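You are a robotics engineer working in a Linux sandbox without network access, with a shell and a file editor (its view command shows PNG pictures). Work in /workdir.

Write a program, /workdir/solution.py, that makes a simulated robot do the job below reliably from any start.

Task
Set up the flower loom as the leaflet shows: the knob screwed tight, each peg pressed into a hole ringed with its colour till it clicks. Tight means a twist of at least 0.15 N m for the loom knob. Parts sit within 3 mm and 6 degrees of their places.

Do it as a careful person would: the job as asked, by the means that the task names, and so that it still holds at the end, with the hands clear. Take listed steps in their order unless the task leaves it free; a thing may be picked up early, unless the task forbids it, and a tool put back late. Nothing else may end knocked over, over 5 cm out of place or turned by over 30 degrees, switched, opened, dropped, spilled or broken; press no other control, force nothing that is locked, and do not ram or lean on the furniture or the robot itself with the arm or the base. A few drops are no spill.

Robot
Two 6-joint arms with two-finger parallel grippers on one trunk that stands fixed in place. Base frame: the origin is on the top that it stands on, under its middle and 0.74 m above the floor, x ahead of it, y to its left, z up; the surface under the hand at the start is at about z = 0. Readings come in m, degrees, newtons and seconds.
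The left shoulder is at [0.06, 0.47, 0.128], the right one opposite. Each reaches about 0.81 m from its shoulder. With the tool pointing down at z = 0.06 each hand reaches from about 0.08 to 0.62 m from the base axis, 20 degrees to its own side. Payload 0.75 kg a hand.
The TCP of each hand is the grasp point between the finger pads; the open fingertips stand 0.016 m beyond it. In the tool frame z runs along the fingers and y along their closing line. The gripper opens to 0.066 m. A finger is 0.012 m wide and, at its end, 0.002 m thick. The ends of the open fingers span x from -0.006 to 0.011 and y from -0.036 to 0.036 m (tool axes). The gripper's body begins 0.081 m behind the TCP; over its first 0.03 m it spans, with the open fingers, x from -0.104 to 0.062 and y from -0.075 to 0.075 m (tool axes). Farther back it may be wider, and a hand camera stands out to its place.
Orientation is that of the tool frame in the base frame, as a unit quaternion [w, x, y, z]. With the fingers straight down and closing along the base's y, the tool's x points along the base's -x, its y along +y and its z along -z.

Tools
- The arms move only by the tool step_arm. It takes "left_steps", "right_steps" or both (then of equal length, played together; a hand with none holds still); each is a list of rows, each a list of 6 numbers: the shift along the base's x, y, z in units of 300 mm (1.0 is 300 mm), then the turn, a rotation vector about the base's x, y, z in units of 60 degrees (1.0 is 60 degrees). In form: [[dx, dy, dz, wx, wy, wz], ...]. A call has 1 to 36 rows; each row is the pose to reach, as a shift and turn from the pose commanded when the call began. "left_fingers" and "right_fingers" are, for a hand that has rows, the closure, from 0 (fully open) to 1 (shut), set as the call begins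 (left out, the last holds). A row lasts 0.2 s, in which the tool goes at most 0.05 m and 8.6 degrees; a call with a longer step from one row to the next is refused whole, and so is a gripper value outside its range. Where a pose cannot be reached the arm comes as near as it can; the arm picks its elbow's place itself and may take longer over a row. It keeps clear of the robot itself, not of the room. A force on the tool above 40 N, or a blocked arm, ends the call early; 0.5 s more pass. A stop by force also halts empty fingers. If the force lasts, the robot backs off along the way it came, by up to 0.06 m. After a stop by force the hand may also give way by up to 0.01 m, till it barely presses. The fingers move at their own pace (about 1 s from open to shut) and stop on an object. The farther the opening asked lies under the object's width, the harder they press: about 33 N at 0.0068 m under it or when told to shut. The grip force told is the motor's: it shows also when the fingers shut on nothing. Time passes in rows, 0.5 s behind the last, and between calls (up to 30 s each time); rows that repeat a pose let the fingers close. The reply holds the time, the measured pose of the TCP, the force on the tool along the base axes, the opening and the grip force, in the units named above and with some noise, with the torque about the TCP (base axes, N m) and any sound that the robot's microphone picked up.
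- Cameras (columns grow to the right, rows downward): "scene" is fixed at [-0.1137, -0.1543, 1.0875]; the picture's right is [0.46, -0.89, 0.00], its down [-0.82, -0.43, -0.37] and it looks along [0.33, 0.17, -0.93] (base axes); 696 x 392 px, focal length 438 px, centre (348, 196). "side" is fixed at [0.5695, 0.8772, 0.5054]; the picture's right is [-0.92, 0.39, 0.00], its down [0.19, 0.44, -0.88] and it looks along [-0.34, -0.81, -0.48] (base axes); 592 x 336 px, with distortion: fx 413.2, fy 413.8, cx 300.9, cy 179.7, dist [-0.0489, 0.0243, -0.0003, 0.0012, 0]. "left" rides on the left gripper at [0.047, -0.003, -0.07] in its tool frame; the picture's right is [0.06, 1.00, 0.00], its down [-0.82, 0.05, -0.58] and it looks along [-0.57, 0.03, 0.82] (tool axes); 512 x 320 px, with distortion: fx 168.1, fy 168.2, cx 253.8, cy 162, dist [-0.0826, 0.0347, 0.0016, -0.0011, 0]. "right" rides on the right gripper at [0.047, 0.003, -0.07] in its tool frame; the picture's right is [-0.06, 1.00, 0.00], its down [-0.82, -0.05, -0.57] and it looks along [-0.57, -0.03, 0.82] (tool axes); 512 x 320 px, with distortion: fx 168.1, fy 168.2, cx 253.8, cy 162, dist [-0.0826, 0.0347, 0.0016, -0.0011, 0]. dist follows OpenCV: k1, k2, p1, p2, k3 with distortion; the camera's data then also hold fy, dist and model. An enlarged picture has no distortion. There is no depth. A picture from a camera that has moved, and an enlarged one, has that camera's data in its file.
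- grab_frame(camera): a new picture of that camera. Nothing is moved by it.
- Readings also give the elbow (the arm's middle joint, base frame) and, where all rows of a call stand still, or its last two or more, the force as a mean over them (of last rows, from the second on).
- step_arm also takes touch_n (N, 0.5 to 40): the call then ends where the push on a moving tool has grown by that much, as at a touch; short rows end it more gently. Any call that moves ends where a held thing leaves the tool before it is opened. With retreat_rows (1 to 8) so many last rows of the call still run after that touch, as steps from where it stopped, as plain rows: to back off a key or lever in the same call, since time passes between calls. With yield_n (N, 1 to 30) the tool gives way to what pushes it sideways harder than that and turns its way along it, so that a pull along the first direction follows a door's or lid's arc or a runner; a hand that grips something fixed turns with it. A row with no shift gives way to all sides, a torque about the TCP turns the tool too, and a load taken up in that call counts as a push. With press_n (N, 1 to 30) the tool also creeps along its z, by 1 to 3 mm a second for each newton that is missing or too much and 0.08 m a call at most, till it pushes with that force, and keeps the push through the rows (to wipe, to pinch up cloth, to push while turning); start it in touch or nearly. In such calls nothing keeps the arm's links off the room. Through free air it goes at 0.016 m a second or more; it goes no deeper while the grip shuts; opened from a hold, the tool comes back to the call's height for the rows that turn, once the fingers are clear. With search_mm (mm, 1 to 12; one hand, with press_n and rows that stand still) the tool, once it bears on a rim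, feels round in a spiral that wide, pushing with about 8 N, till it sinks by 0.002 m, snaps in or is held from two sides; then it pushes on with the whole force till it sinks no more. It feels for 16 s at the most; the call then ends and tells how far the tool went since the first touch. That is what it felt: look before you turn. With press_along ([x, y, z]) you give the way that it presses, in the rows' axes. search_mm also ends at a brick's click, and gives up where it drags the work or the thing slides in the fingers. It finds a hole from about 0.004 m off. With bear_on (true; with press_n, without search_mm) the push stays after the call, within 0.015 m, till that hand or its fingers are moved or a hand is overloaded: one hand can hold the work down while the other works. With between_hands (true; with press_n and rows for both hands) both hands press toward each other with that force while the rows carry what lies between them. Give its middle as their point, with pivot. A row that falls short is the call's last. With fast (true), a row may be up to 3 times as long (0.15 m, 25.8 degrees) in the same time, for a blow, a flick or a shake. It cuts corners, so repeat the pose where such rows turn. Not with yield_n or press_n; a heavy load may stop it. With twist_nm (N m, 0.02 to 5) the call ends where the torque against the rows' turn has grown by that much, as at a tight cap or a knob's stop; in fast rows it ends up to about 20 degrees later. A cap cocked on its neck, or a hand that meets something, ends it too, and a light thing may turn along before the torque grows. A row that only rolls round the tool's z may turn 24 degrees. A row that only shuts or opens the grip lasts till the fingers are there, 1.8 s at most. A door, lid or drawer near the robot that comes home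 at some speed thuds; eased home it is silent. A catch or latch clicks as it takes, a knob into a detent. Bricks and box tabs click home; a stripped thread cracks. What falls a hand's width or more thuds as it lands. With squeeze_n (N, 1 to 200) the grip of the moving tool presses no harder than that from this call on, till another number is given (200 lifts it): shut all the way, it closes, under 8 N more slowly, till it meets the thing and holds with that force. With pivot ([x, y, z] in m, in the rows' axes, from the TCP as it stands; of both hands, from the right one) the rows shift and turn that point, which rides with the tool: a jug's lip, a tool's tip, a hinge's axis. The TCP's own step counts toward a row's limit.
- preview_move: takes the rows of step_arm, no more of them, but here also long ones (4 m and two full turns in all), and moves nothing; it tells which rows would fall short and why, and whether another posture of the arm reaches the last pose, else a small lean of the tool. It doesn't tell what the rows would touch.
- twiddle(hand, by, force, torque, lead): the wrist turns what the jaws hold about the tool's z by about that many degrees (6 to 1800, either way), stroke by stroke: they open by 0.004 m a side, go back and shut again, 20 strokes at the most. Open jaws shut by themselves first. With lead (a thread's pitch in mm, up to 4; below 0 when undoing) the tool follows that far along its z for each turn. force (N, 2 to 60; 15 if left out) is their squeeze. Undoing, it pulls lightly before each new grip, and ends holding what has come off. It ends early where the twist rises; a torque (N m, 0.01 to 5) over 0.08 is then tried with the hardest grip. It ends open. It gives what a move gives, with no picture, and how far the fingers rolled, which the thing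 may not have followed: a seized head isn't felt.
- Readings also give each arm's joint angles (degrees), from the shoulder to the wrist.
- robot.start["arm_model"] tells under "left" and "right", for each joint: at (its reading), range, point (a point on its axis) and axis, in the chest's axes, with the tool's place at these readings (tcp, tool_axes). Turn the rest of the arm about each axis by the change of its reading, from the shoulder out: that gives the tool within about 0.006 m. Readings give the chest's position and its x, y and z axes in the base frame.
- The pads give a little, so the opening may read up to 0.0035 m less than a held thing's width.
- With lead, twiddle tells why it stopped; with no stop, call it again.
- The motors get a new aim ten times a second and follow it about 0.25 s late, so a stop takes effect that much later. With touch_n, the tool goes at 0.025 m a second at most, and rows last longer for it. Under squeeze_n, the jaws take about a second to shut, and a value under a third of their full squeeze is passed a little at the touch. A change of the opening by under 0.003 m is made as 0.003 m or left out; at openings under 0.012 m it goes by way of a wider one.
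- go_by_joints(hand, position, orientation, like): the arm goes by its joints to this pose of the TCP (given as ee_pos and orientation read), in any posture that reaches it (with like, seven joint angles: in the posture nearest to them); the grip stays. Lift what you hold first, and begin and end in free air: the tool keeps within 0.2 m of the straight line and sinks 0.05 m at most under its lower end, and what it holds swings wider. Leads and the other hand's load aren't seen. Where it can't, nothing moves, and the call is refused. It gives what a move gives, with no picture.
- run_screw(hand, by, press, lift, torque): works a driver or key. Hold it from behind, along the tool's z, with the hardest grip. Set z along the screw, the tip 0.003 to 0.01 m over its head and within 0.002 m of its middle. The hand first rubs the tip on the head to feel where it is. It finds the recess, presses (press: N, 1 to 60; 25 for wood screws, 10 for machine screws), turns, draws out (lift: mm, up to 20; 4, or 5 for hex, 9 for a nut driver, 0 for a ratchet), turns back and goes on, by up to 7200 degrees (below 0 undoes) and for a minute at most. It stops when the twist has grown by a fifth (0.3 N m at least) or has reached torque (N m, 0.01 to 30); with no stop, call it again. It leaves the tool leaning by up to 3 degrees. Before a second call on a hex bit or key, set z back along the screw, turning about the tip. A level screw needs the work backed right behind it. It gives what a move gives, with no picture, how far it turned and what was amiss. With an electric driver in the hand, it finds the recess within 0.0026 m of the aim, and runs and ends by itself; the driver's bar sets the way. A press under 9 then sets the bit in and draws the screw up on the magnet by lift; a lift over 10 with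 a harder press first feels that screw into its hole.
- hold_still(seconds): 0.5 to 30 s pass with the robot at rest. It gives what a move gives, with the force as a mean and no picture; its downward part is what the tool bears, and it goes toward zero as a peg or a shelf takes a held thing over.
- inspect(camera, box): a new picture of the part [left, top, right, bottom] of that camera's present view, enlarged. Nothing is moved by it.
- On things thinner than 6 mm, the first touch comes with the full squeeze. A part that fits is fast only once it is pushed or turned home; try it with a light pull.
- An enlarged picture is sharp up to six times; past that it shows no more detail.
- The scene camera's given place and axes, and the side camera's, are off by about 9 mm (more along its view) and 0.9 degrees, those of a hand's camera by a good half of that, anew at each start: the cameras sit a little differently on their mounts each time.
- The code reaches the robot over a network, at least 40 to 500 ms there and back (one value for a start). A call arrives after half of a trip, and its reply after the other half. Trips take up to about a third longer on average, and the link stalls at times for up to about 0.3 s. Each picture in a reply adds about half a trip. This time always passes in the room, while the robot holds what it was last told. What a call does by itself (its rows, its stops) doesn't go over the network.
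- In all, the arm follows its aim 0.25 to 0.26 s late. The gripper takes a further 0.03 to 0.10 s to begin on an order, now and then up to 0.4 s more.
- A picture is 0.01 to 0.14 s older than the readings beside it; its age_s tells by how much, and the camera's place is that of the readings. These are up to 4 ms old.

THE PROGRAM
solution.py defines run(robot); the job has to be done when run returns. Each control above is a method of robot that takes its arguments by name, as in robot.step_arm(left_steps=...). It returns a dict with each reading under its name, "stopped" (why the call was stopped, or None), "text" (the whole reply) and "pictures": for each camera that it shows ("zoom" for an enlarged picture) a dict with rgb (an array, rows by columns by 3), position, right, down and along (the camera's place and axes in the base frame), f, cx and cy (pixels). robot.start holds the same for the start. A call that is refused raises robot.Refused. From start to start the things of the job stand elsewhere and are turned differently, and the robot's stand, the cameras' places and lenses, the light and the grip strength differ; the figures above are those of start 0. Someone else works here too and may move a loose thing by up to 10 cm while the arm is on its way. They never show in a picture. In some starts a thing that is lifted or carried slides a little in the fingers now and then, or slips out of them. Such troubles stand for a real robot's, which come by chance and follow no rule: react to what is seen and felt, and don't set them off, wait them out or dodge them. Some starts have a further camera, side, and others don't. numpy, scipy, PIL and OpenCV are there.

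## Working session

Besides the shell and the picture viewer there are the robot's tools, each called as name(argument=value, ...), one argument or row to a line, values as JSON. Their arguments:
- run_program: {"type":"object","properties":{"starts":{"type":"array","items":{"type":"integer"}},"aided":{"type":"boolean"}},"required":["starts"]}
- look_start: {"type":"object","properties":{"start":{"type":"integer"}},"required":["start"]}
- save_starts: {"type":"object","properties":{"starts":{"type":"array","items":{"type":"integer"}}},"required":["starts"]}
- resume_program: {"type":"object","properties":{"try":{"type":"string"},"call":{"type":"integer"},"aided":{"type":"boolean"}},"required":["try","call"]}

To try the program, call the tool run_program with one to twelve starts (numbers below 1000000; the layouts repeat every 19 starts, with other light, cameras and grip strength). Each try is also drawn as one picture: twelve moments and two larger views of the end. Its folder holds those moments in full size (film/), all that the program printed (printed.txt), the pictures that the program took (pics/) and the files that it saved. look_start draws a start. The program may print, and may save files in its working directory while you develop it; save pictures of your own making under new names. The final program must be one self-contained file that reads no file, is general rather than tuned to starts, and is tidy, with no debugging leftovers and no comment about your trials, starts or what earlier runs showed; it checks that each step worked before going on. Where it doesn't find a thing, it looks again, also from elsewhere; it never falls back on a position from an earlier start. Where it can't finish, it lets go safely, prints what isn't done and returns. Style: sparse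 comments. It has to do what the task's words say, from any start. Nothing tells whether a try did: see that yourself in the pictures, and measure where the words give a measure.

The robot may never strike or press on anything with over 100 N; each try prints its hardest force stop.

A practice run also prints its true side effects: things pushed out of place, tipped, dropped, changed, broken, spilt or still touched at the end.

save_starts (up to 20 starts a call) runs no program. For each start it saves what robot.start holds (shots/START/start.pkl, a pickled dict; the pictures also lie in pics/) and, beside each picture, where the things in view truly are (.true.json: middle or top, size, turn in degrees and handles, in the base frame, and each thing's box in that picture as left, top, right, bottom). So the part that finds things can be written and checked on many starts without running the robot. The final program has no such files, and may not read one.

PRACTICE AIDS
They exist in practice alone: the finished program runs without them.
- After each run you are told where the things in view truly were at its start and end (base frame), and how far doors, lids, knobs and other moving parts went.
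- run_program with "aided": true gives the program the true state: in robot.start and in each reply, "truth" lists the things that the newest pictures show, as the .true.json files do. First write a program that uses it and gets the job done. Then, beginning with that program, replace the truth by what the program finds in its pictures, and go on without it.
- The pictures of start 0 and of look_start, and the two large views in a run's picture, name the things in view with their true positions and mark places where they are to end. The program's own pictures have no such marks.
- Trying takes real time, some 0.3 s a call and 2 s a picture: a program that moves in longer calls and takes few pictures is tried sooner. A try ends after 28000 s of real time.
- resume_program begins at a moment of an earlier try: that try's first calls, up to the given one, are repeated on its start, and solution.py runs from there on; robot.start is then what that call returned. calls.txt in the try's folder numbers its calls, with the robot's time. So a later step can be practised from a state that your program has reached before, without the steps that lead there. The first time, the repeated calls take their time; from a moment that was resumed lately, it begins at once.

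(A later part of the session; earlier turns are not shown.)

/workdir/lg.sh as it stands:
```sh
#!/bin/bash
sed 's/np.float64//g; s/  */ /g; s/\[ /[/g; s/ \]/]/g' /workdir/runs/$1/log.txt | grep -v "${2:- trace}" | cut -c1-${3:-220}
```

```bash
cd /workdir; for d in runs/047*; do r=$(basename $d); echo $r; ./lg.sh $r | awk '/DROP/{f=1} f' | grep "DROP\|knob\|tip\|FAIL\|holes\|stock\|Error" | grep -v "STEP\|saved\|dropped" | cut -c1-130; done
```

```text
047_start1
 374.5 DROP False [253.4 -174.4 82.8]
 470.4 stock [4, 4, 4, 4] [289.4 -81.7 52.9]
 488.9 knob [290. -76.6 47.] [-5.3 87.1 48.8] [132. 82. 74.7 112.5 137.2 96.7] 1.8
 488.9 FAILED Lost('the knob is not where it was')
 588.2 stock [4, 4, 4, 4] [276.8 -247. 15.]
 606.0 knob [276.8 -245.7 24.6] [97. -2.9 24.2] [74.3 74.1 141.7 113.5 79.2 70.7] 2.21
 606.0 holes [] [0.6]
 606.0 tip 2.23
 623.2 take knob [-0.1 -0. -5.] width 0.0 [-0.4 0.3 -5.5]
 623.2 FAILED Failed('the fingers missed the knob')
 648.2 knob [276.4 -243.3 25.4] [97.3 -3.2 22.7] [139.9 87.1 145.5 96.9 61. 68.4] 2.26
 648.2 holes [] [0.6]
 648.2 tip 3.03
 662.2 take knob [-0.7 0.6 -0.9] width 39.8 [-0.7 0.6 -0.8]
 662.2 FAILED Failed('the fingers missed the knob')
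 687.5 knob [275. -235.5 25.1] [-97.9 2.8 -20.1] [148.7 81.7 146.8 104.1 70.2 78.4] 2.28
 687.5 holes [0.4] []
 687.5 tip 2.78
 704.4 take knob [0.9 -0.3 -3.9] width 0.0 [1. 0.3 -5.4]
 704.4 FAILED Failed('the fingers missed the knob')
 729.9 knob [271.9 -226.6 36.9] [97.1 -3.3 23.8] [125. 99.1 162.5 97.4 81.3 94.6] 2.22
 729.9 holes [] [2.5]
 729.9 tip 6.5
 743.6 take knob [0.1 0.2 0.3] width 0.0 [-0.1 -0.3 2.4]
 743.6 FAILED Failed('the fingers missed the knob')
 840.2 stock [4, 4, 4, 4] [237.8 -169.4 11.6]
 858.3 knob [238.1 -169.2 12.4] [-1.5 0.6 -100.] [224.1 224. 134.8 151.4 152.8 153.5] 2.94
 858.3 holes [83.7 113.7 135.3] []
 858.3 tip 6.5
 877.7 take knob [-0.5 -0.8 0.8] width 27.0 [-0.2 -0.4 0.8]
 919.5 knob [209.8 -141.3 17.1] [-53.9 84.2 1.5] [99.6 106.4 101.1 148.1 167.1 98.9] 2.38
 919.5 holes [] [3.3]
 919.5 tip 5.5
 934.5 take knob [-1. -0.2 -0.4] width 26.6 [-0.8 -0.4 0.1]
 972.5 knob [198.9 -142.3 11.4] [-3.1 1.9 -99.9] [217.8 217.7 140.4 133.5 132. 124.7] 2.98
 972.5 holes [2.7 2. 1.9] []
 987.6 take knob [0.6 -0.3 -0.3] width 26.8 [0.3 0.2 0.3]
1005.8 knob at [0.1 -0.3 -0.2]
047_start12
 308.4 DROP True [276.7 -89.2 101.9]
 396.1 stock [4, 4, 4, 4] [277.5 -93.3 53.]
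 411.6 knob [277. -93.2 56.2] [-24.2 9.7 -96.5] [152.3 152.6 134.5 123.7 137.7 148.7] 2.22
 411.6 holes [16.6 3.1 4.1] []
 411.6 tip 6.5
 428.0 take knob [-0.8 0.7 0.6] width 29.9 [-1.1 0.5 0.9]
 462.0 knob [311.9 -177.6 10.4] [-1.8 -0.3 -100.] [128.3 233.7 122.7 143.9 136.3 113.3] 3.08
 462.0 holes [0.8 1. 1.9] []
 474.2 take knob [-0.1 0.2 -0.5] width 26.3 [0.3 -0.1 0.7]
 486.9 knob at [-0.3 -1.5 -0.2]
047_start16
 504.9 DROP True [237.2 -58.5 100.]
 604.2 stock [4, 4, 4, 4] [234.5 -59.9 56.]
 623.7 knob [233.9 -59.3 56.7] [-47.1 88.2 -0.8] [136.1 140.2 123.3 124.2 188.2 189.1] 2.59
 623.7 holes [] [27.7]
 623.7 tip 6.5
 640.1 take knob [0.4 1.1 0.8] width 26.9 [0.2 1. 1.5]
 683.5 knob [200.1 -159.3 9.1] [-0.1 -0.4 -100.] [217.6 217.4 132.4 133. 141.7 122.6] 2.96
 683.5 holes [2.2 2.2 2.1] []
 698.9 take knob [-1.7 0.4 -0.4] width 26.5 [-0.9 0.6 0.4]
 714.0 knob at [-0.1 -0.9 -0.7]
047_start2
 372.9 DROP False [254.4 -188.7 78.3]
 464.5 stock [4, 4, 4, 4] [322.1 -220.4 14.5]
 480.6 knob [322.8 -221.7 14.1] [63. 77.6 -3.3] [152.8 148.7 115.5 181.7 104.2 136.9] 2.45
 480.6 holes [3.6] []
 480.6 tip 3.6
 499.4 take knob [1. -0.4 0.3] width 26.9 [2.3 -0.7 0.4]
 539.1 knob [321. -179.4 19.2] [50.1 86.5 -3.6] [110. 105.5 103.8 109.9 98.5 106.2] 1.82
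 539.1 FAILED Lost('the knob is not where it was')
 631.7 stock [4, 4, 4, 4] [309.5 -103.9 52.8]
 647.9 knob [323.3 -96. 50.5] [5.5 -85.5 -51.5] [152.3 81. 81. 108.4 119.1 92.9] 1.91
 647.9 FAILED Lost('the knob is not where it was')
 737.8 stock [4, 4, 4, 4] [239.7 -28.7 50.8]
 756.1 knob [241.1 -36. 41.6] [85.3 14. -50.3] [147.7 124.1 122.5 109.8 96.5 114.5] 2.14
 756.1 FAILED Lost('the knob is not where it was')
 849.4 stock [4, 4, 4, 4] [321. -183.1 11.9]
 867.5 knob [321.5 -182.5 8.7] [-0.4 0.6 -100.] [226.1 225.7 126.7 124.9 118.6 120.2] 3.02
 867.5 holes [0.7 1.1 1.5] []
 881.2 take knob [-0.9 0.4 0.4] width 26.9 [-0.6 0.2 1.]
 895.1 knob at [-0.4 0.1 0.]
047_start5
 472.6 DROP False [252.1 -190.1 79.4]
 573.5 stock [4, 4, 4, 4] [278.2 -105.3 14.9]
 596.6 knob [279.3 -103.4 14.] [-72.6 68.7 -3.1] [163.8 156.8 107.5 151.9 140.4 214.5] 2.79
 596.6 holes [5.3] [10.3]
 596.6 tip -2.95
 614.4 take knob [-1.4 -0.9 -4.1] width 26.9 [-0.1 -0. -4.8]
 653.4 knob [285.8 -149.1 8.4] [0.1 -0.2 -100.] [134.1 210.8 134.8 140.8 133.9 129.1] 2.9
 653.4 holes [0.9 1.2 1.2] []
 667.8 take knob [-0.5 0.3 -0.] width 26.9 [-0.3 0.1 0.2]
 682.7 knob at [-0. -0.4 -0.7]
047_start9
 304.6 DROP True [287.4 7.3 100.5]
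 382.9 stock [4, 4, 4, 4] [293.9 20.4 51.1]
 401.1 knob [294.8 18.6 47.7] [-0.5 -0.3 -100.] [189. 189. 133.5 123. 126. 127.4] 2.68
 401.1 holes [1.7 1.2 1.3] []
 416.6 take knob [-0.6 -0.1 -0.9] width 26.7 [-0.5 -0. -0.4]
 428.6 knob at [-0.5 0.9 -0.5]
```

```bash
cd /workdir && ls && cat build.sh && wc -l src/* && ls dev | head -100
```

```text
build.sh
dev
hand.pk
ks.sh
lg.sh
mont.py
pic.py
pics
res.sh
runs
shots
sm.sh
solution.py
src
start0
v
#!/bin/bash
# build.sh [dev files...]
cd /workdir; cat src/*.py > solution.py
for f in "$@"; do cat dev/$f.py >> solution.py; done
python3 -c "import ast;ast.parse(open('solution.py').read())"; wc -l solution.py
   140 src/a_base.py
   139 src/b_view.py
   236 src/c_parts.py
   311 src/d_arm.py
    92 src/e_room.py
    45 src/f_calib.py
   257 src/g_find.py
   248 src/h_job.py
   374 src/i_steps.py
   354 src/j_pegs.py
   122 src/k_run.py
  2318 total
__pycache__
cal0.pkl
cal0.py
cal1.py
dbg.py
e1.py
e10.py
e2.py
e3.py
e4.py
e5.py
e50.py
e51.py
e52.py
e53.py
e54.py
e6.py
e7.py
e8.py
e9.py
ed.py
fake.py
fr1.py
geo1.py
geo2.py
h.txt
hand.pk
k0.py
knobs.pkl
l5.py
m1.py
m2.py
m3.py
m4.py
m5.py
mkset.py
off.py
ortho.py
p2.py
p4.py
pk.py
res.py
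s_new.txt
s_old.txt
src_024
src_043
studies.pk
t1.py
t10.py
t11.py
t12.py
t13.py
t14.py
t15.py
t2.py
t20.py
t21.py
t22.py
t3.py
t30.py
t31.py
t32.py
t33.py
t34.py
t35.py
t36.py
t37.py
t38.py
t39.py
t4.py
t40.py
t41.py
t42.py
t43.py
t44.py
t45.py
t46.py
t47.py
t48.py
t49.py
t5.py
t50.py
t51.py
t52.py
t53.py
t54.py
t6.py
t7.py
t8.py
t9.py
x_drop.py
x_home.py
x_k3.py
x_k4.py
x_knob.py
x_knob2.py
x_last.py
x_prev.py
x_z.py
```

```bash
cd /workdir && cat src/a_base.py src/b_view.py src/c_parts.py
```

```text
"""Assembles the flower loom: ring, disc and knob, then the pegs colour by colour."""
import copy
import itertools
from collections import Counter, namedtuple
from contextlib import suppress

import cv2
import numpy as np
from scipy import ndimage
from scipy.optimize import least_squares, minimize
from scipy.spatial.distance import cdist

MM = 1e-3
DEG = np.pi / 180
UP = np.array([0., 0., 1.])
DOWN = np.diag([-1., 1., -1.])


class Failed(Exception):
    pass


class Lost(Failed):
    """A thing has to be sought all over the table."""


class Stopped(Failed):
    """The robot ended a move early."""


# ---------------------------------------------------------------- geometry

def unit(v):
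    return np.asarray(v, float) / np.linalg.norm(v)


def rot(v):
    return cv2.Rodrigues(np.asarray(v, float))[0]


def rotvec(R):
    return cv2.Rodrigues(np.ascontiguousarray(R[:3, :3], float))[0].ravel()


def pose(R=np.eye(3), p=(0, 0, 0)):
    T = np.eye(4)
    T[:3, :3], T[:3, 3] = R, p
    return T


def flat(x, y, z, yaw):
    return pose(rot(UP * yaw), (x, y, z))


def inv(T):
    return pose(T[:3, :3].T, -T[:3, :3].T @ T[:3, 3])


def apply(T, points):
    return np.asarray(points) @ T[:3, :3].T + T[:3, 3]


def shifted(T, d):
    return pose(T[:3, :3], T[:3, 3] + d)


def backed(T, d):
    return shifted(T, -T[:3, 2] * d)


def nudged(T, x):
    return pose(rot(x[3:6]) @ T[:3, :3], T[:3, 3] + x[:3])


def difference(A, B):
    return np.r_[A[:3, 3] - B[:3, 3], rotvec(A[:3, :3] @ B[:3, :3].T)]


def axes(x, z):
    z = unit(z)
    y = unit(np.cross(z, x))
    return np.c_[np.cross(y, z), y, z]


def yaw_of(T):
    return np.arctan2(T[1, 0], T[0, 0])


def tilt_of(T):
    return np.arccos(np.clip(T[2, 2], -1, 1))


def levelled(T):
    return flat(*T[:3, 3], yaw_of(T))


def wrap(angle, period=2 * np.pi):
    return (angle + period / 2) % period - period / 2


def polar(radius, angles, z=0.):
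    angles = np.asarray(angles, float)
    return np.stack([radius * np.cos(angles), radius * np.sin(angles), np.full_like(angles, z)], -1)


def dist(a, b):
    return np.linalg.norm(np.asarray(a) - b, axis=-1)


def quaternion_matrix(q):
    w, x, y, z = unit(q)
    return np.array([[1 - 2 * (y * y + z * z), 2 * (x * y - w * z), 2 * (x * z + w * y)],
                     [2 * (x * y + w * z), 1 - 2 * (x * x + z * z), 2 * (y * z - w * x)],
                     [2 * (x * z - w * y), 2 * (y * z + w * x), 1 - 2 * (x * x + y * y)]])


def quaternion(R):
    v = rotvec(R)
    angle = np.linalg.norm(v)
    return np.r_[np.cos(angle / 2), v * np.sinc(angle / (2 * np.pi)) / 2]


def solve(misses, x, scales, rounds=25):
    """Damped least squares; `scales` are sizes of comparable weight for the unknowns."""
    r, damping = misses(x), 1e-3
    for _ in range(rounds):
        J = np.array([(misses(x + d * .02) - r) / .02 for d in np.diag(scales)]).T
        H = J.T @ J
        for _ in range(6):
            step = -np.linalg.solve(H + damping * np.diag(np.diag(H) + 1e-6), J.T @ r)
            trial = misses(x + step * scales)
            if trial @ trial < r @ r:
                break
            damping *= 8
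        else:
            break
        x, r, damping = x + step * scales, trial, damping / 4
        if np.abs(step).max() < .02:
            break
    return x, r @ r

# ---------------------------------------------------------------- pictures

# Each colour by u and v, the logarithms of red and of blue over green.
HUES = dict(purple=lambda u, v: np.minimum(v / .25, (u + .1) / .1), red=lambda u, v: np.minimum((u + .6 * v) / .5, (u - v) / .3),
            teal=lambda u, v: -u / .4, yellow=lambda u, v: (-v - .7 * np.maximum(u, 0)) / .55, wood=lambda u, v: u / .1)


def camera_pose(picture):
    return pose(axes(picture['right'], picture['along']), picture['position'])


def grown(mask, pixels):
    return (cv2.distanceTransform(1 - mask, cv2.DIST_L2, 3) <= pixels).astype(np.uint8)


def blobs(mask, least):
    """The pixels of each patch of a mask with at least that area."""
    count, labels, stats, _ = cv2.connectedComponentsWithStats(mask.astype(np.uint8))
    return [np.argwhere(labels == k)[:, ::-1] for k in range(1, count) if stats[k, 4] >= least]


def touching(mask, other):
    """The patches of a mask that overlap the other mask."""
    labels = cv2.connectedComponents(mask)[1]
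    return np.isin(labels, labels[(mask & other) > 0]).astype(np.uint8)


class View:
    """An undistorted picture with the pose of its camera."""

    def __init__(self, picture, T, arm=None, q=None):
        self.rgb, self.f, self.T, self.arm, self.q = picture['rgb'], picture['f'], T, arm, q
        self.centre = np.array([picture['cx'], picture['cy']])
        self.size = np.array(self.rgb.shape[1::-1])
        self.hidden = np.zeros(self.rgb.shape[:2], np.uint8)
        self.balance((0, 0))

    def balance(self, tint):
        self.tint, self._scores = tint, None

    def without(self, mask):
        view = copy.copy(self)
        view.hidden = self.hidden | mask
        return view

    def project(self, points):
        c = apply(inv(self.T), points)
        return c[..., :2] / np.maximum(c[..., 2:], 1e-3) * self.f + self.centre

    def shows(self, points, margin=0):
        px = self.project(points)
        return ((px >= margin) & (px <= self.size - 1 - margin)).all(-1)

    def clear(self, point, margin=8):
        return self.shows(point, margin) and not self.sample(self.hidden, self.project([point]))[0]

    def steepness(self, point):
        return unit(self.T[:3, 3] - point)[2]

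    def rays(self, px):
        n = (np.asarray(px, float) - self.centre) / self.f
        d = np.concatenate([n, np.ones_like(n[..., :1])], -1) @ self.T[:3, :3].T
        return d / np.linalg.norm(d, axis=-1, keepdims=True)

    def on_plane(self, px, z):
        d = self.rays(px)
        return self.T[:3, 3] + d * (z - self.T[2, 3]) / np.minimum(d[..., 2:], -1e-3)

    def scale(self, point):
        """Pixels per metre at a point."""
        return self.f / max(apply(inv(self.T), point)[2], 1e-3)

    def score(self, colour):
        """Above 1 where a pixel has that colour, whatever its brightness."""
        if self._scores is None:
            smooth = cv2.GaussianBlur(self.rgb.astype(np.float32), (0, 0), .7)
            log = np.log(smooth + 4)
            self._scores = dict(u=log[..., 0] - log[..., 1] - float(self.tint[0]), v=log[..., 2] - log[..., 1] - float(self.tint[1]),
                                light=smooth.max(-1), pale=smooth.min(-1))
        if colour in self._scores:
            return self._scores[colour]
        score = HUES[colour](self._scores['u'], self._scores['v'])
        return score if colour == 'wood' else score * np.clip(self._scores['light'] / 30, 0, 1)

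    def sample(self, image, px):
        return ndimage.map_coordinates(image, [px[..., 1], px[..., 0]], order=1, mode='nearest')

    def mask(self, colour):
        return (self.score(colour) > 1).astype(np.uint8)

    def edge(self, mask, within, count):
        """Points on the edge of a mask, where the picture is half way between the colours on both sides."""
        contours, _ = cv2.findContours(mask & grown(within, 3), cv2.RETR_EXTERNAL, cv2.CHAIN_APPROX_NONE)
        px = np.vstack([c[:, 0] for c in contours] + [np.zeros((0, 2))])
        px = px[((px > 3) & (px < self.size - 4)).all(1) & (self.sample(within & ~self.hidden, px) > .5)]
        px = px[np.linspace(0, len(px) - 1, min(count, len(px))).astype(int)]
        soft = cv2.GaussianBlur(mask.astype(np.float32), (0, 0), 2)
        inward = np.stack([self.sample(cv2.Sobel(soft, cv2.CV_32F, *d), px) for d in ((1, 0), (0, 1))], -1)
        inward /= dist(inward, 0)[:, None] + 1e-9
        steps = np.linspace(-3, 3, 13)[:, None]
        for _ in range(2):
            across = px[:, None] - inward[:, None] * steps
            colours = np.stack([self.sample(self.rgb[..., k].astype(np.float32), across) for k in range(3)], -1)
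            colours -= colours[:, -2:].mean(1, keepdims=True)
            contrast = colours[:, :2].mean(1)
            share = np.einsum('nkc,nc->nk', colours, contrast) / (dist(contrast, 0)[:, None] ** 2 + 1)
            px = px - inward * (np.clip(share, -.2, 1.2).mean(1, keepdims=True) - .5) * 6.5
        return px[dist(contrast, 0) > 14]

    def slopes(self, blur):
        """How the logarithm of each colour changes to the right and downward."""
        smooth = np.log(cv2.GaussianBlur(self.rgb.astype(np.float32), (0, 0), blur) + 8)
        return [cv2.Sobel(smooth, cv2.CV_32F, *way) * np.float32(blur / 3.2) * (1 - self.hidden[..., None]) for way in ((1, 0), (0, 1))]

    def outline(self, mask, within, count=120):
        return self.T[:3, 3], self.rays(self.edge(mask, within, count))

    def hull(self, points):
        mask = np.zeros(self.rgb.shape[:2], np.uint8)
        px = np.clip(self.project(points), -4000, 4000)
        cv2.fillConvexPoly(mask, cv2.convexHull(np.round(px).astype(np.int32)), 1)
        return mask

    def rims(self, colour):
        """Middles and diameters, in pixels, of the whole coloured rims round holes."""
        contours, tree = cv2.findContours(self.mask(colour), cv2.RETR_CCOMP, cv2.CHAIN_APPROX_NONE)
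        found = []
        for i, contour in enumerate(contours):
            px = contour[:, 0]
            if tree[0, i, 3] >= 0 or tree[0, i, 2] < 0 or len(px) < 16:
                continue
            if px.min() < 1 or (px > self.size - 2).any():
                continue
            middle, (minor, major), _ = cv2.fitEllipse(contour)
            if minor > .35 * major and abs(cv2.contourArea(contour) / (np.pi * minor * major / 4) - 1) < .035:
                found.append((*middle, major))
        return np.array(found).reshape(-1, 3)


# ---------------------------------------------------------------- the parts

RIM = 8.5 * MM
PLATE, PLATE_TOP, WHEEL_TOP, STUD_TOP = 98 * MM, 28 * MM, 42 * MM, 70 * MM


class Rims:
    """Holes with coloured rims, in the plane z = 0."""

    def __init__(self, holes, tints):
        self.holes, self.tints = np.array(holes), np.array(tints)

    def spot(self, view, T, reach):
        """The whole rims that show near where this pose puts them, as (hole numbers, pixels)."""
        holes, index, px = apply(T, self.holes), [], []
        for colour in sorted(set(self.tints)):
            for *middle, size in view.rims(colour):
                away = np.where(self.tints == colour, dist(view.project(holes), middle), np.inf)
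                scale = view.scale(holes[away.argmin()])
                if away.min() < reach * scale and .7 < size / scale / (2 * RIM) < 1.8:
                    index.append(away.argmin())
                    px.append(middle)
        return np.array(index, int), np.array(px)

    def misses(self, T, view, index, px):
        """How far, in mm, the rims were seen from where this pose puts them."""
        holes = apply(T, self.holes[index])
        return ((view.project(holes) - px) / view.scale(holes.mean(0)) / MM).ravel()

    def landings(self, T, eye, rays, colour):
        """For rays at rims of one colour: where each lands, from the nearest hole, and that hole's number."""
        eye, rays = apply(inv(T), eye), rays @ T[:3, :3]
        points, own = eye - rays * eye[2] / rays[:, 2:], np.flatnonzero(self.tints == colour)
        index = own[cdist(points, self.holes[own]).argmin(1)]
        return (points - self.holes[index])[:, :2], index

    def gaps(self, T, outlines):
        return np.concatenate([dist(self.landings(T, *outline)[0], 0) - RIM for outline in outlines])

    def trace(self, T, views, give, reach):
        """Fits the pose to all that shows of the rims' edges; returns it and the share seen of each rim."""
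        start, give, scales = T, np.array(give), np.repeat([MM, .01], 3)
        edges = [(*view.outline(view.mask(colour), 1 - view.hidden, 3000), colour) for view in views for colour in sorted(set(self.tints))]
        whole = [(view, *found) for view in views for found in [self.spot(view, T, reach)] if len(found[0])]
        few = sum(len(index) for _, index, _ in whole) < 3
        steps = np.linspace(-reach, reach, 2 * int(reach / (1.5 * MM)) + 1)
        guesses = [np.array([a, b, 0, 0, 0, 0]) for a in steps for b in steps if few]
        if whole:
            misses = lambda x: np.concatenate([self.misses(nudged(start, x), *sighting) for sighting in whole] + [.15 * x / give])
            guesses.append(least_squares(misses, np.zeros(6), x_scale=give, loss='soft_l1', f_scale=.3).x)
        sparse = [(eye, rays[::len(rays) // 250 + 1], colour) for eye, rays, colour in edges]
        x = max(guesses, key=lambda x: np.exp(-(self.gaps(nudged(start, x), sparse) / MM) ** 2).sum())
        for band in (2.2 * MM, MM):
            outlines = []
            for eye, rays, colour in edges:
                rays = rays[np.abs(self.gaps(nudged(start, x), [(eye, rays, colour)])) < band]
                outlines.append((eye, rays[::len(rays) // 200 + 1], colour))

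            def misses(x):
                gaps = self.gaps(nudged(start, x), outlines) / (band / 3)
                return np.r_[.3 * gaps / np.hypot(1, gaps), x / give]

            x, _ = solve(misses, x, scales, 12)
        seen = np.zeros((len(self.holes), 12), bool)
        for outline in outlines:
            points, index = self.landings(nudged(start, x), *outline)
            on = np.abs(dist(points, 0) - RIM) < .5 * MM
            seen[index[on], (np.arctan2(*points[on].T) // (np.pi / 6)).astype(int) % 12] = True
        note('   trace', sum(len(w[1]) for w in whole), seen.sum(1))
        return nudged(start, x), seen.mean(1)


class Wheel(Rims):
    """The ring or the disc. Its frame lies in its top face, with x through a hole of the first colour."""

    def __init__(self, name, colours, circle, turn, tubes):
        super().__init__(polar(circle, np.arange(8) * np.pi / 4), colours * 4)
        self.name, self.colours, self.circle, self.turn = name, colours, circle, turn
        self.tubes = np.array(tubes) * MM
        self.radius = self.tubes[0, 0]
        self.balls = np.c_[polar(circle, np.arange(24) * np.pi / 12, -7 * MM), [13 * MM] * 24]

    def middle(self, T):
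        return T[:3, 3]

    def cover(self, view, T):
        return view.hull(apply(T, np.vstack([polar(r, np.arange(24) * np.pi / 12, z) for r, *ends, _ in self.tubes for z in ends])))

    def match(self, view, z, yaw=0.):
        """The wheel's pose, taken as level at height z, and its rims as (hole numbers, pixels)."""
        rims = np.array([(k, *r) for k, colour in enumerate(self.colours) for r in view.rims(colour)]).reshape(-1, 4)
        places = view.on_plane(rims[:, 1:3], z)
        sizes = np.array([r[3] / view.scale(p) / (2 * RIM) for r, p in zip(rims, places)])
        keep = (sizes > .7) & (sizes < 1.8)
        kind, px, xy = rims[keep, 0].astype(int), rims[keep, 1:3], places[keep] @ [1, 1j, 0]
        model = self.holes @ [1, 1j, 0]
        best = (2, None, None)
        for i, j in itertools.combinations(range(len(xy)), 2):
            for k in range(kind[j], 8, 2):
                if k == kind[i]:
                    continue
                turn = (xy[j] - xy[i]) / (model[k] - model[kind[i]])
                if abs(abs(turn) - 1) > .15:
                    continue
                gaps = np.abs(xy[:, None] - xy[i] - turn * (model - model[kind[i]]))
                gaps[kind[:, None] != np.arange(8) % 2] = 1
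                misses = gaps.min(1) / (.15 * self.circle)
                quality = np.clip(1 - misses ** 2, 0, 1).sum()
                if quality > best[0] + 1e-6:
                    best = (quality, misses < 1, gaps.argmin(1))
        if best[0] < 2.5:
            return None
        xy, px, index = xy[best[1]], px[best[1]], best[2][best[1]]
        turn = np.angle(np.vdot(model[index] - model[index].mean(), xy - xy.mean()))
        middle = xy.mean() - np.exp(1j * turn) * model[index].mean()
        quarters = int(np.round(wrap(turn - yaw) / (np.pi / 2)))
        return flat(middle.real, middle.imag, z, turn - quarters * np.pi / 2), (index + 2 * quarters) % 8, px


RING = Wheel('ring', ('teal', 'yellow'), 75 * MM, 0, [(88, -14, 0, 62)])
DISC = Wheel('disc', ('purple', 'red'), 43 * MM, 22.5 * DEG, [(56, -14, 0, 0), (15, 0, 16, 0)])


class Solid:
    """A turned part, given by its outline (mm along z from the top, mm of radius)."""

    CELL, PAD = .2 * MM, 30 * MM

    def __init__(self, name, outline, tubes):
        self.name, self.outline, self.tubes = name, np.array(outline) * MM, np.array(tubes) * MM
        self.length, self.radius = self.outline.max(0)
        shape = np.round((self.outline.max(0) + [2 * self.PAD, self.PAD]) / self.CELL).astype(int)
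        cells = np.moveaxis(np.indices(shape), 0, -1) * self.CELL - [self.PAD, 0]
        corners = np.vstack([[0, 0], self.outline, [self.length, 0]])
        self.depth = np.min([dist(cells, a + np.clip((cells - a) @ (b - a) / ((b - a) @ (b - a)), 0, 1)[..., None] * (b - a))
                             for a, b in zip(corners, corners[1:])], 0)
        self.depth[cells[..., 1] < np.interp(cells[..., 0], *self.outline.T, left=-1, right=-1)] *= -1
        self.balls = np.array([(0, 0, s, self.radius) for s in np.linspace(self.radius, self.length - self.radius, 7)])

    def middle(self, T):
        return T[:3, 3] + T[:3, 2] * self.length / 2

    def at(self, middle, axis):
        axis = unit(axis)
        return pose(axes(UP if abs(axis[2]) < .9 else [1, 0, 0], axis), middle - axis * self.length / 2)

    def gaps(self, T, eye, rays):
        """How far each ray passes from the surface; below 0 where it cuts the part."""
        eye, rays = apply(inv(T), eye), rays @ T[:3, :3]
        reach = np.hypot(self.length / 2, self.radius)
        t = rays @ (UP * self.length / 2 - eye)
        for span in (np.linspace(-reach, reach, 31), np.linspace(-reach, reach, 13) / 18):
            x, y, z = (eye[k] + (t[:, None] + span) * rays[:, k:k + 1] for k in range(3))
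            depth = ndimage.map_coordinates(self.depth, [(z + self.PAD) / self.CELL, np.hypot(x, y) / self.CELL], order=1, mode='nearest')
            t = t + span[depth.argmin(1)]
        return depth.min(1)

    def cover(self, view, T):
        """The pixels that the part takes up."""
        rings = [apply(T, polar(r, np.arange(16) * np.pi / 8, s)) for s, r in self.outline]
        return np.bitwise_or.reduce([view.hull(np.vstack(pair)) for pair in zip(rings, rings[1:])])

    def slid(self, T, view, mask, reach):
        """The pose moved across the line of sight to where the part covers the mask best."""
        scale, cover = view.scale(self.middle(T)), self.cover(view, T)
        pattern, pad = np.float32(2 * cover) - grown(cover, 1.5 * MM * scale), int(reach * scale)
        fit = cv2.matchTemplate(np.float32(np.pad(mask & ~view.hidden, pad)), pattern, cv2.TM_CCORR)
        return shifted(T, view.T[:3, :2] @ (np.array(cv2.minMaxLoc(fit)[3]) - pad) / scale)

    def fit(self, T, outlines, give, coarse=True):
        """Moves the part till it touches the rays of the outlines, given as (eye, rays)."""
        middle = self.middle(T)

        def posed(x):
            R = T[:3, :3] @ rot([x[3], x[4], 0])
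            return pose(R, middle + x[:3] - R[:, 2] * self.length / 2)

        def misses(x, scale):
            gaps = np.concatenate([self.gaps(posed(x), eye, rays) for eye, rays in outlines]) / scale
            return np.r_[np.sign(gaps) * np.sqrt(np.log1p(gaps ** 2)) if scale > MM else gaps / np.hypot(1, gaps), x / give]

        x = np.zeros(5)
        for scale in [2 * MM] * coarse + [.6 * MM]:
            x, _ = solve(lambda x: misses(x, scale), x, np.repeat([MM, .04], [3, 2]), 12)
        return posed(x)

    def overlap(self, T, shots, margin=0.):
        """The share that the part and, up to a margin round it, the masks have in common; shots are (view, mask)."""
        both = either = 0
        for view, mask in shots:
            cover, scale = self.cover(view, T), view.scale(self.middle(T))
            both += (cover & mask & ~view.hidden).sum() / scale ** 2
            either += ((cover | mask & grown(cover, margin * scale)) & ~view.hidden).sum() / scale ** 2
        return both / (either + (5 * MM) ** 2)

    def trace(self, T, shots, give, reaches=(7 * MM, 2.5 * MM)):
        """Fits the part to the edges of the masks near it; returns its pose and overlap."""
        count = 40 + 120 // max(1, len(shots))
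        for reach in reaches:
            outlines = [view.outline(mask, grown(self.cover(view, T), reach * view.scale(self.middle(T))), count) for view, mask in shots]
            outlines = [(eye, rays) for eye, rays in outlines if len(rays) > 8]
            if not outlines:
                return T, 0.
            T = self.fit(T, outlines, np.array(give), reach > 3 * MM)
        return T, self.overlap(T, shots)


PEG = Solid('peg', [(0, 3.9), (2.6, 5.9), (6.5, 5.9), (8.7, 4.4), (32.7, 4.4), (35.2, 6), (36.9, 6), (37, 2.9), (47, 2.9), (48, 1.8)],
            [(6, 0, 8, 0), (4.4, 0, 48, 0), (6, 34, 37, 0)])
KNOB = Solid('knob', [(0, 12.5), (4, 13.7), (16, 13.7), (20, 12.5)], [(14, 0, 20, 0)])
COLOURS = ('purple', 'red', 'teal', 'yellow')


class Thing:
    """A part on the table, on the loom or in a hand."""

    def __init__(self, part, T, colour=None):
        self.part, self.T, self.colour = part, T, colour
        self.visits, self.tried, self.presses, self.clicked = 0, [], 0, False

    def inherit(self, things):
        """Takes over the attempts made at a thing that was seen in the same place before."""
        for other in things:
            if other.colour == self.colour and dist(other.middle, self.middle) < .015:
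                self.visits, self.tried, self.presses, self.clicked = other.visits, other.tried, other.presses, other.clicked

    @property
    def middle(self):
        return self.part.middle(self.T)

    def balls(self, T=None):
        return np.c_[apply(self.T if T is None else T, self.part.balls[:, :3]), self.part.balls[:, 3]]

    def blocks(self):
        return [tube(self.T, *size) for size in self.part.tubes]
```

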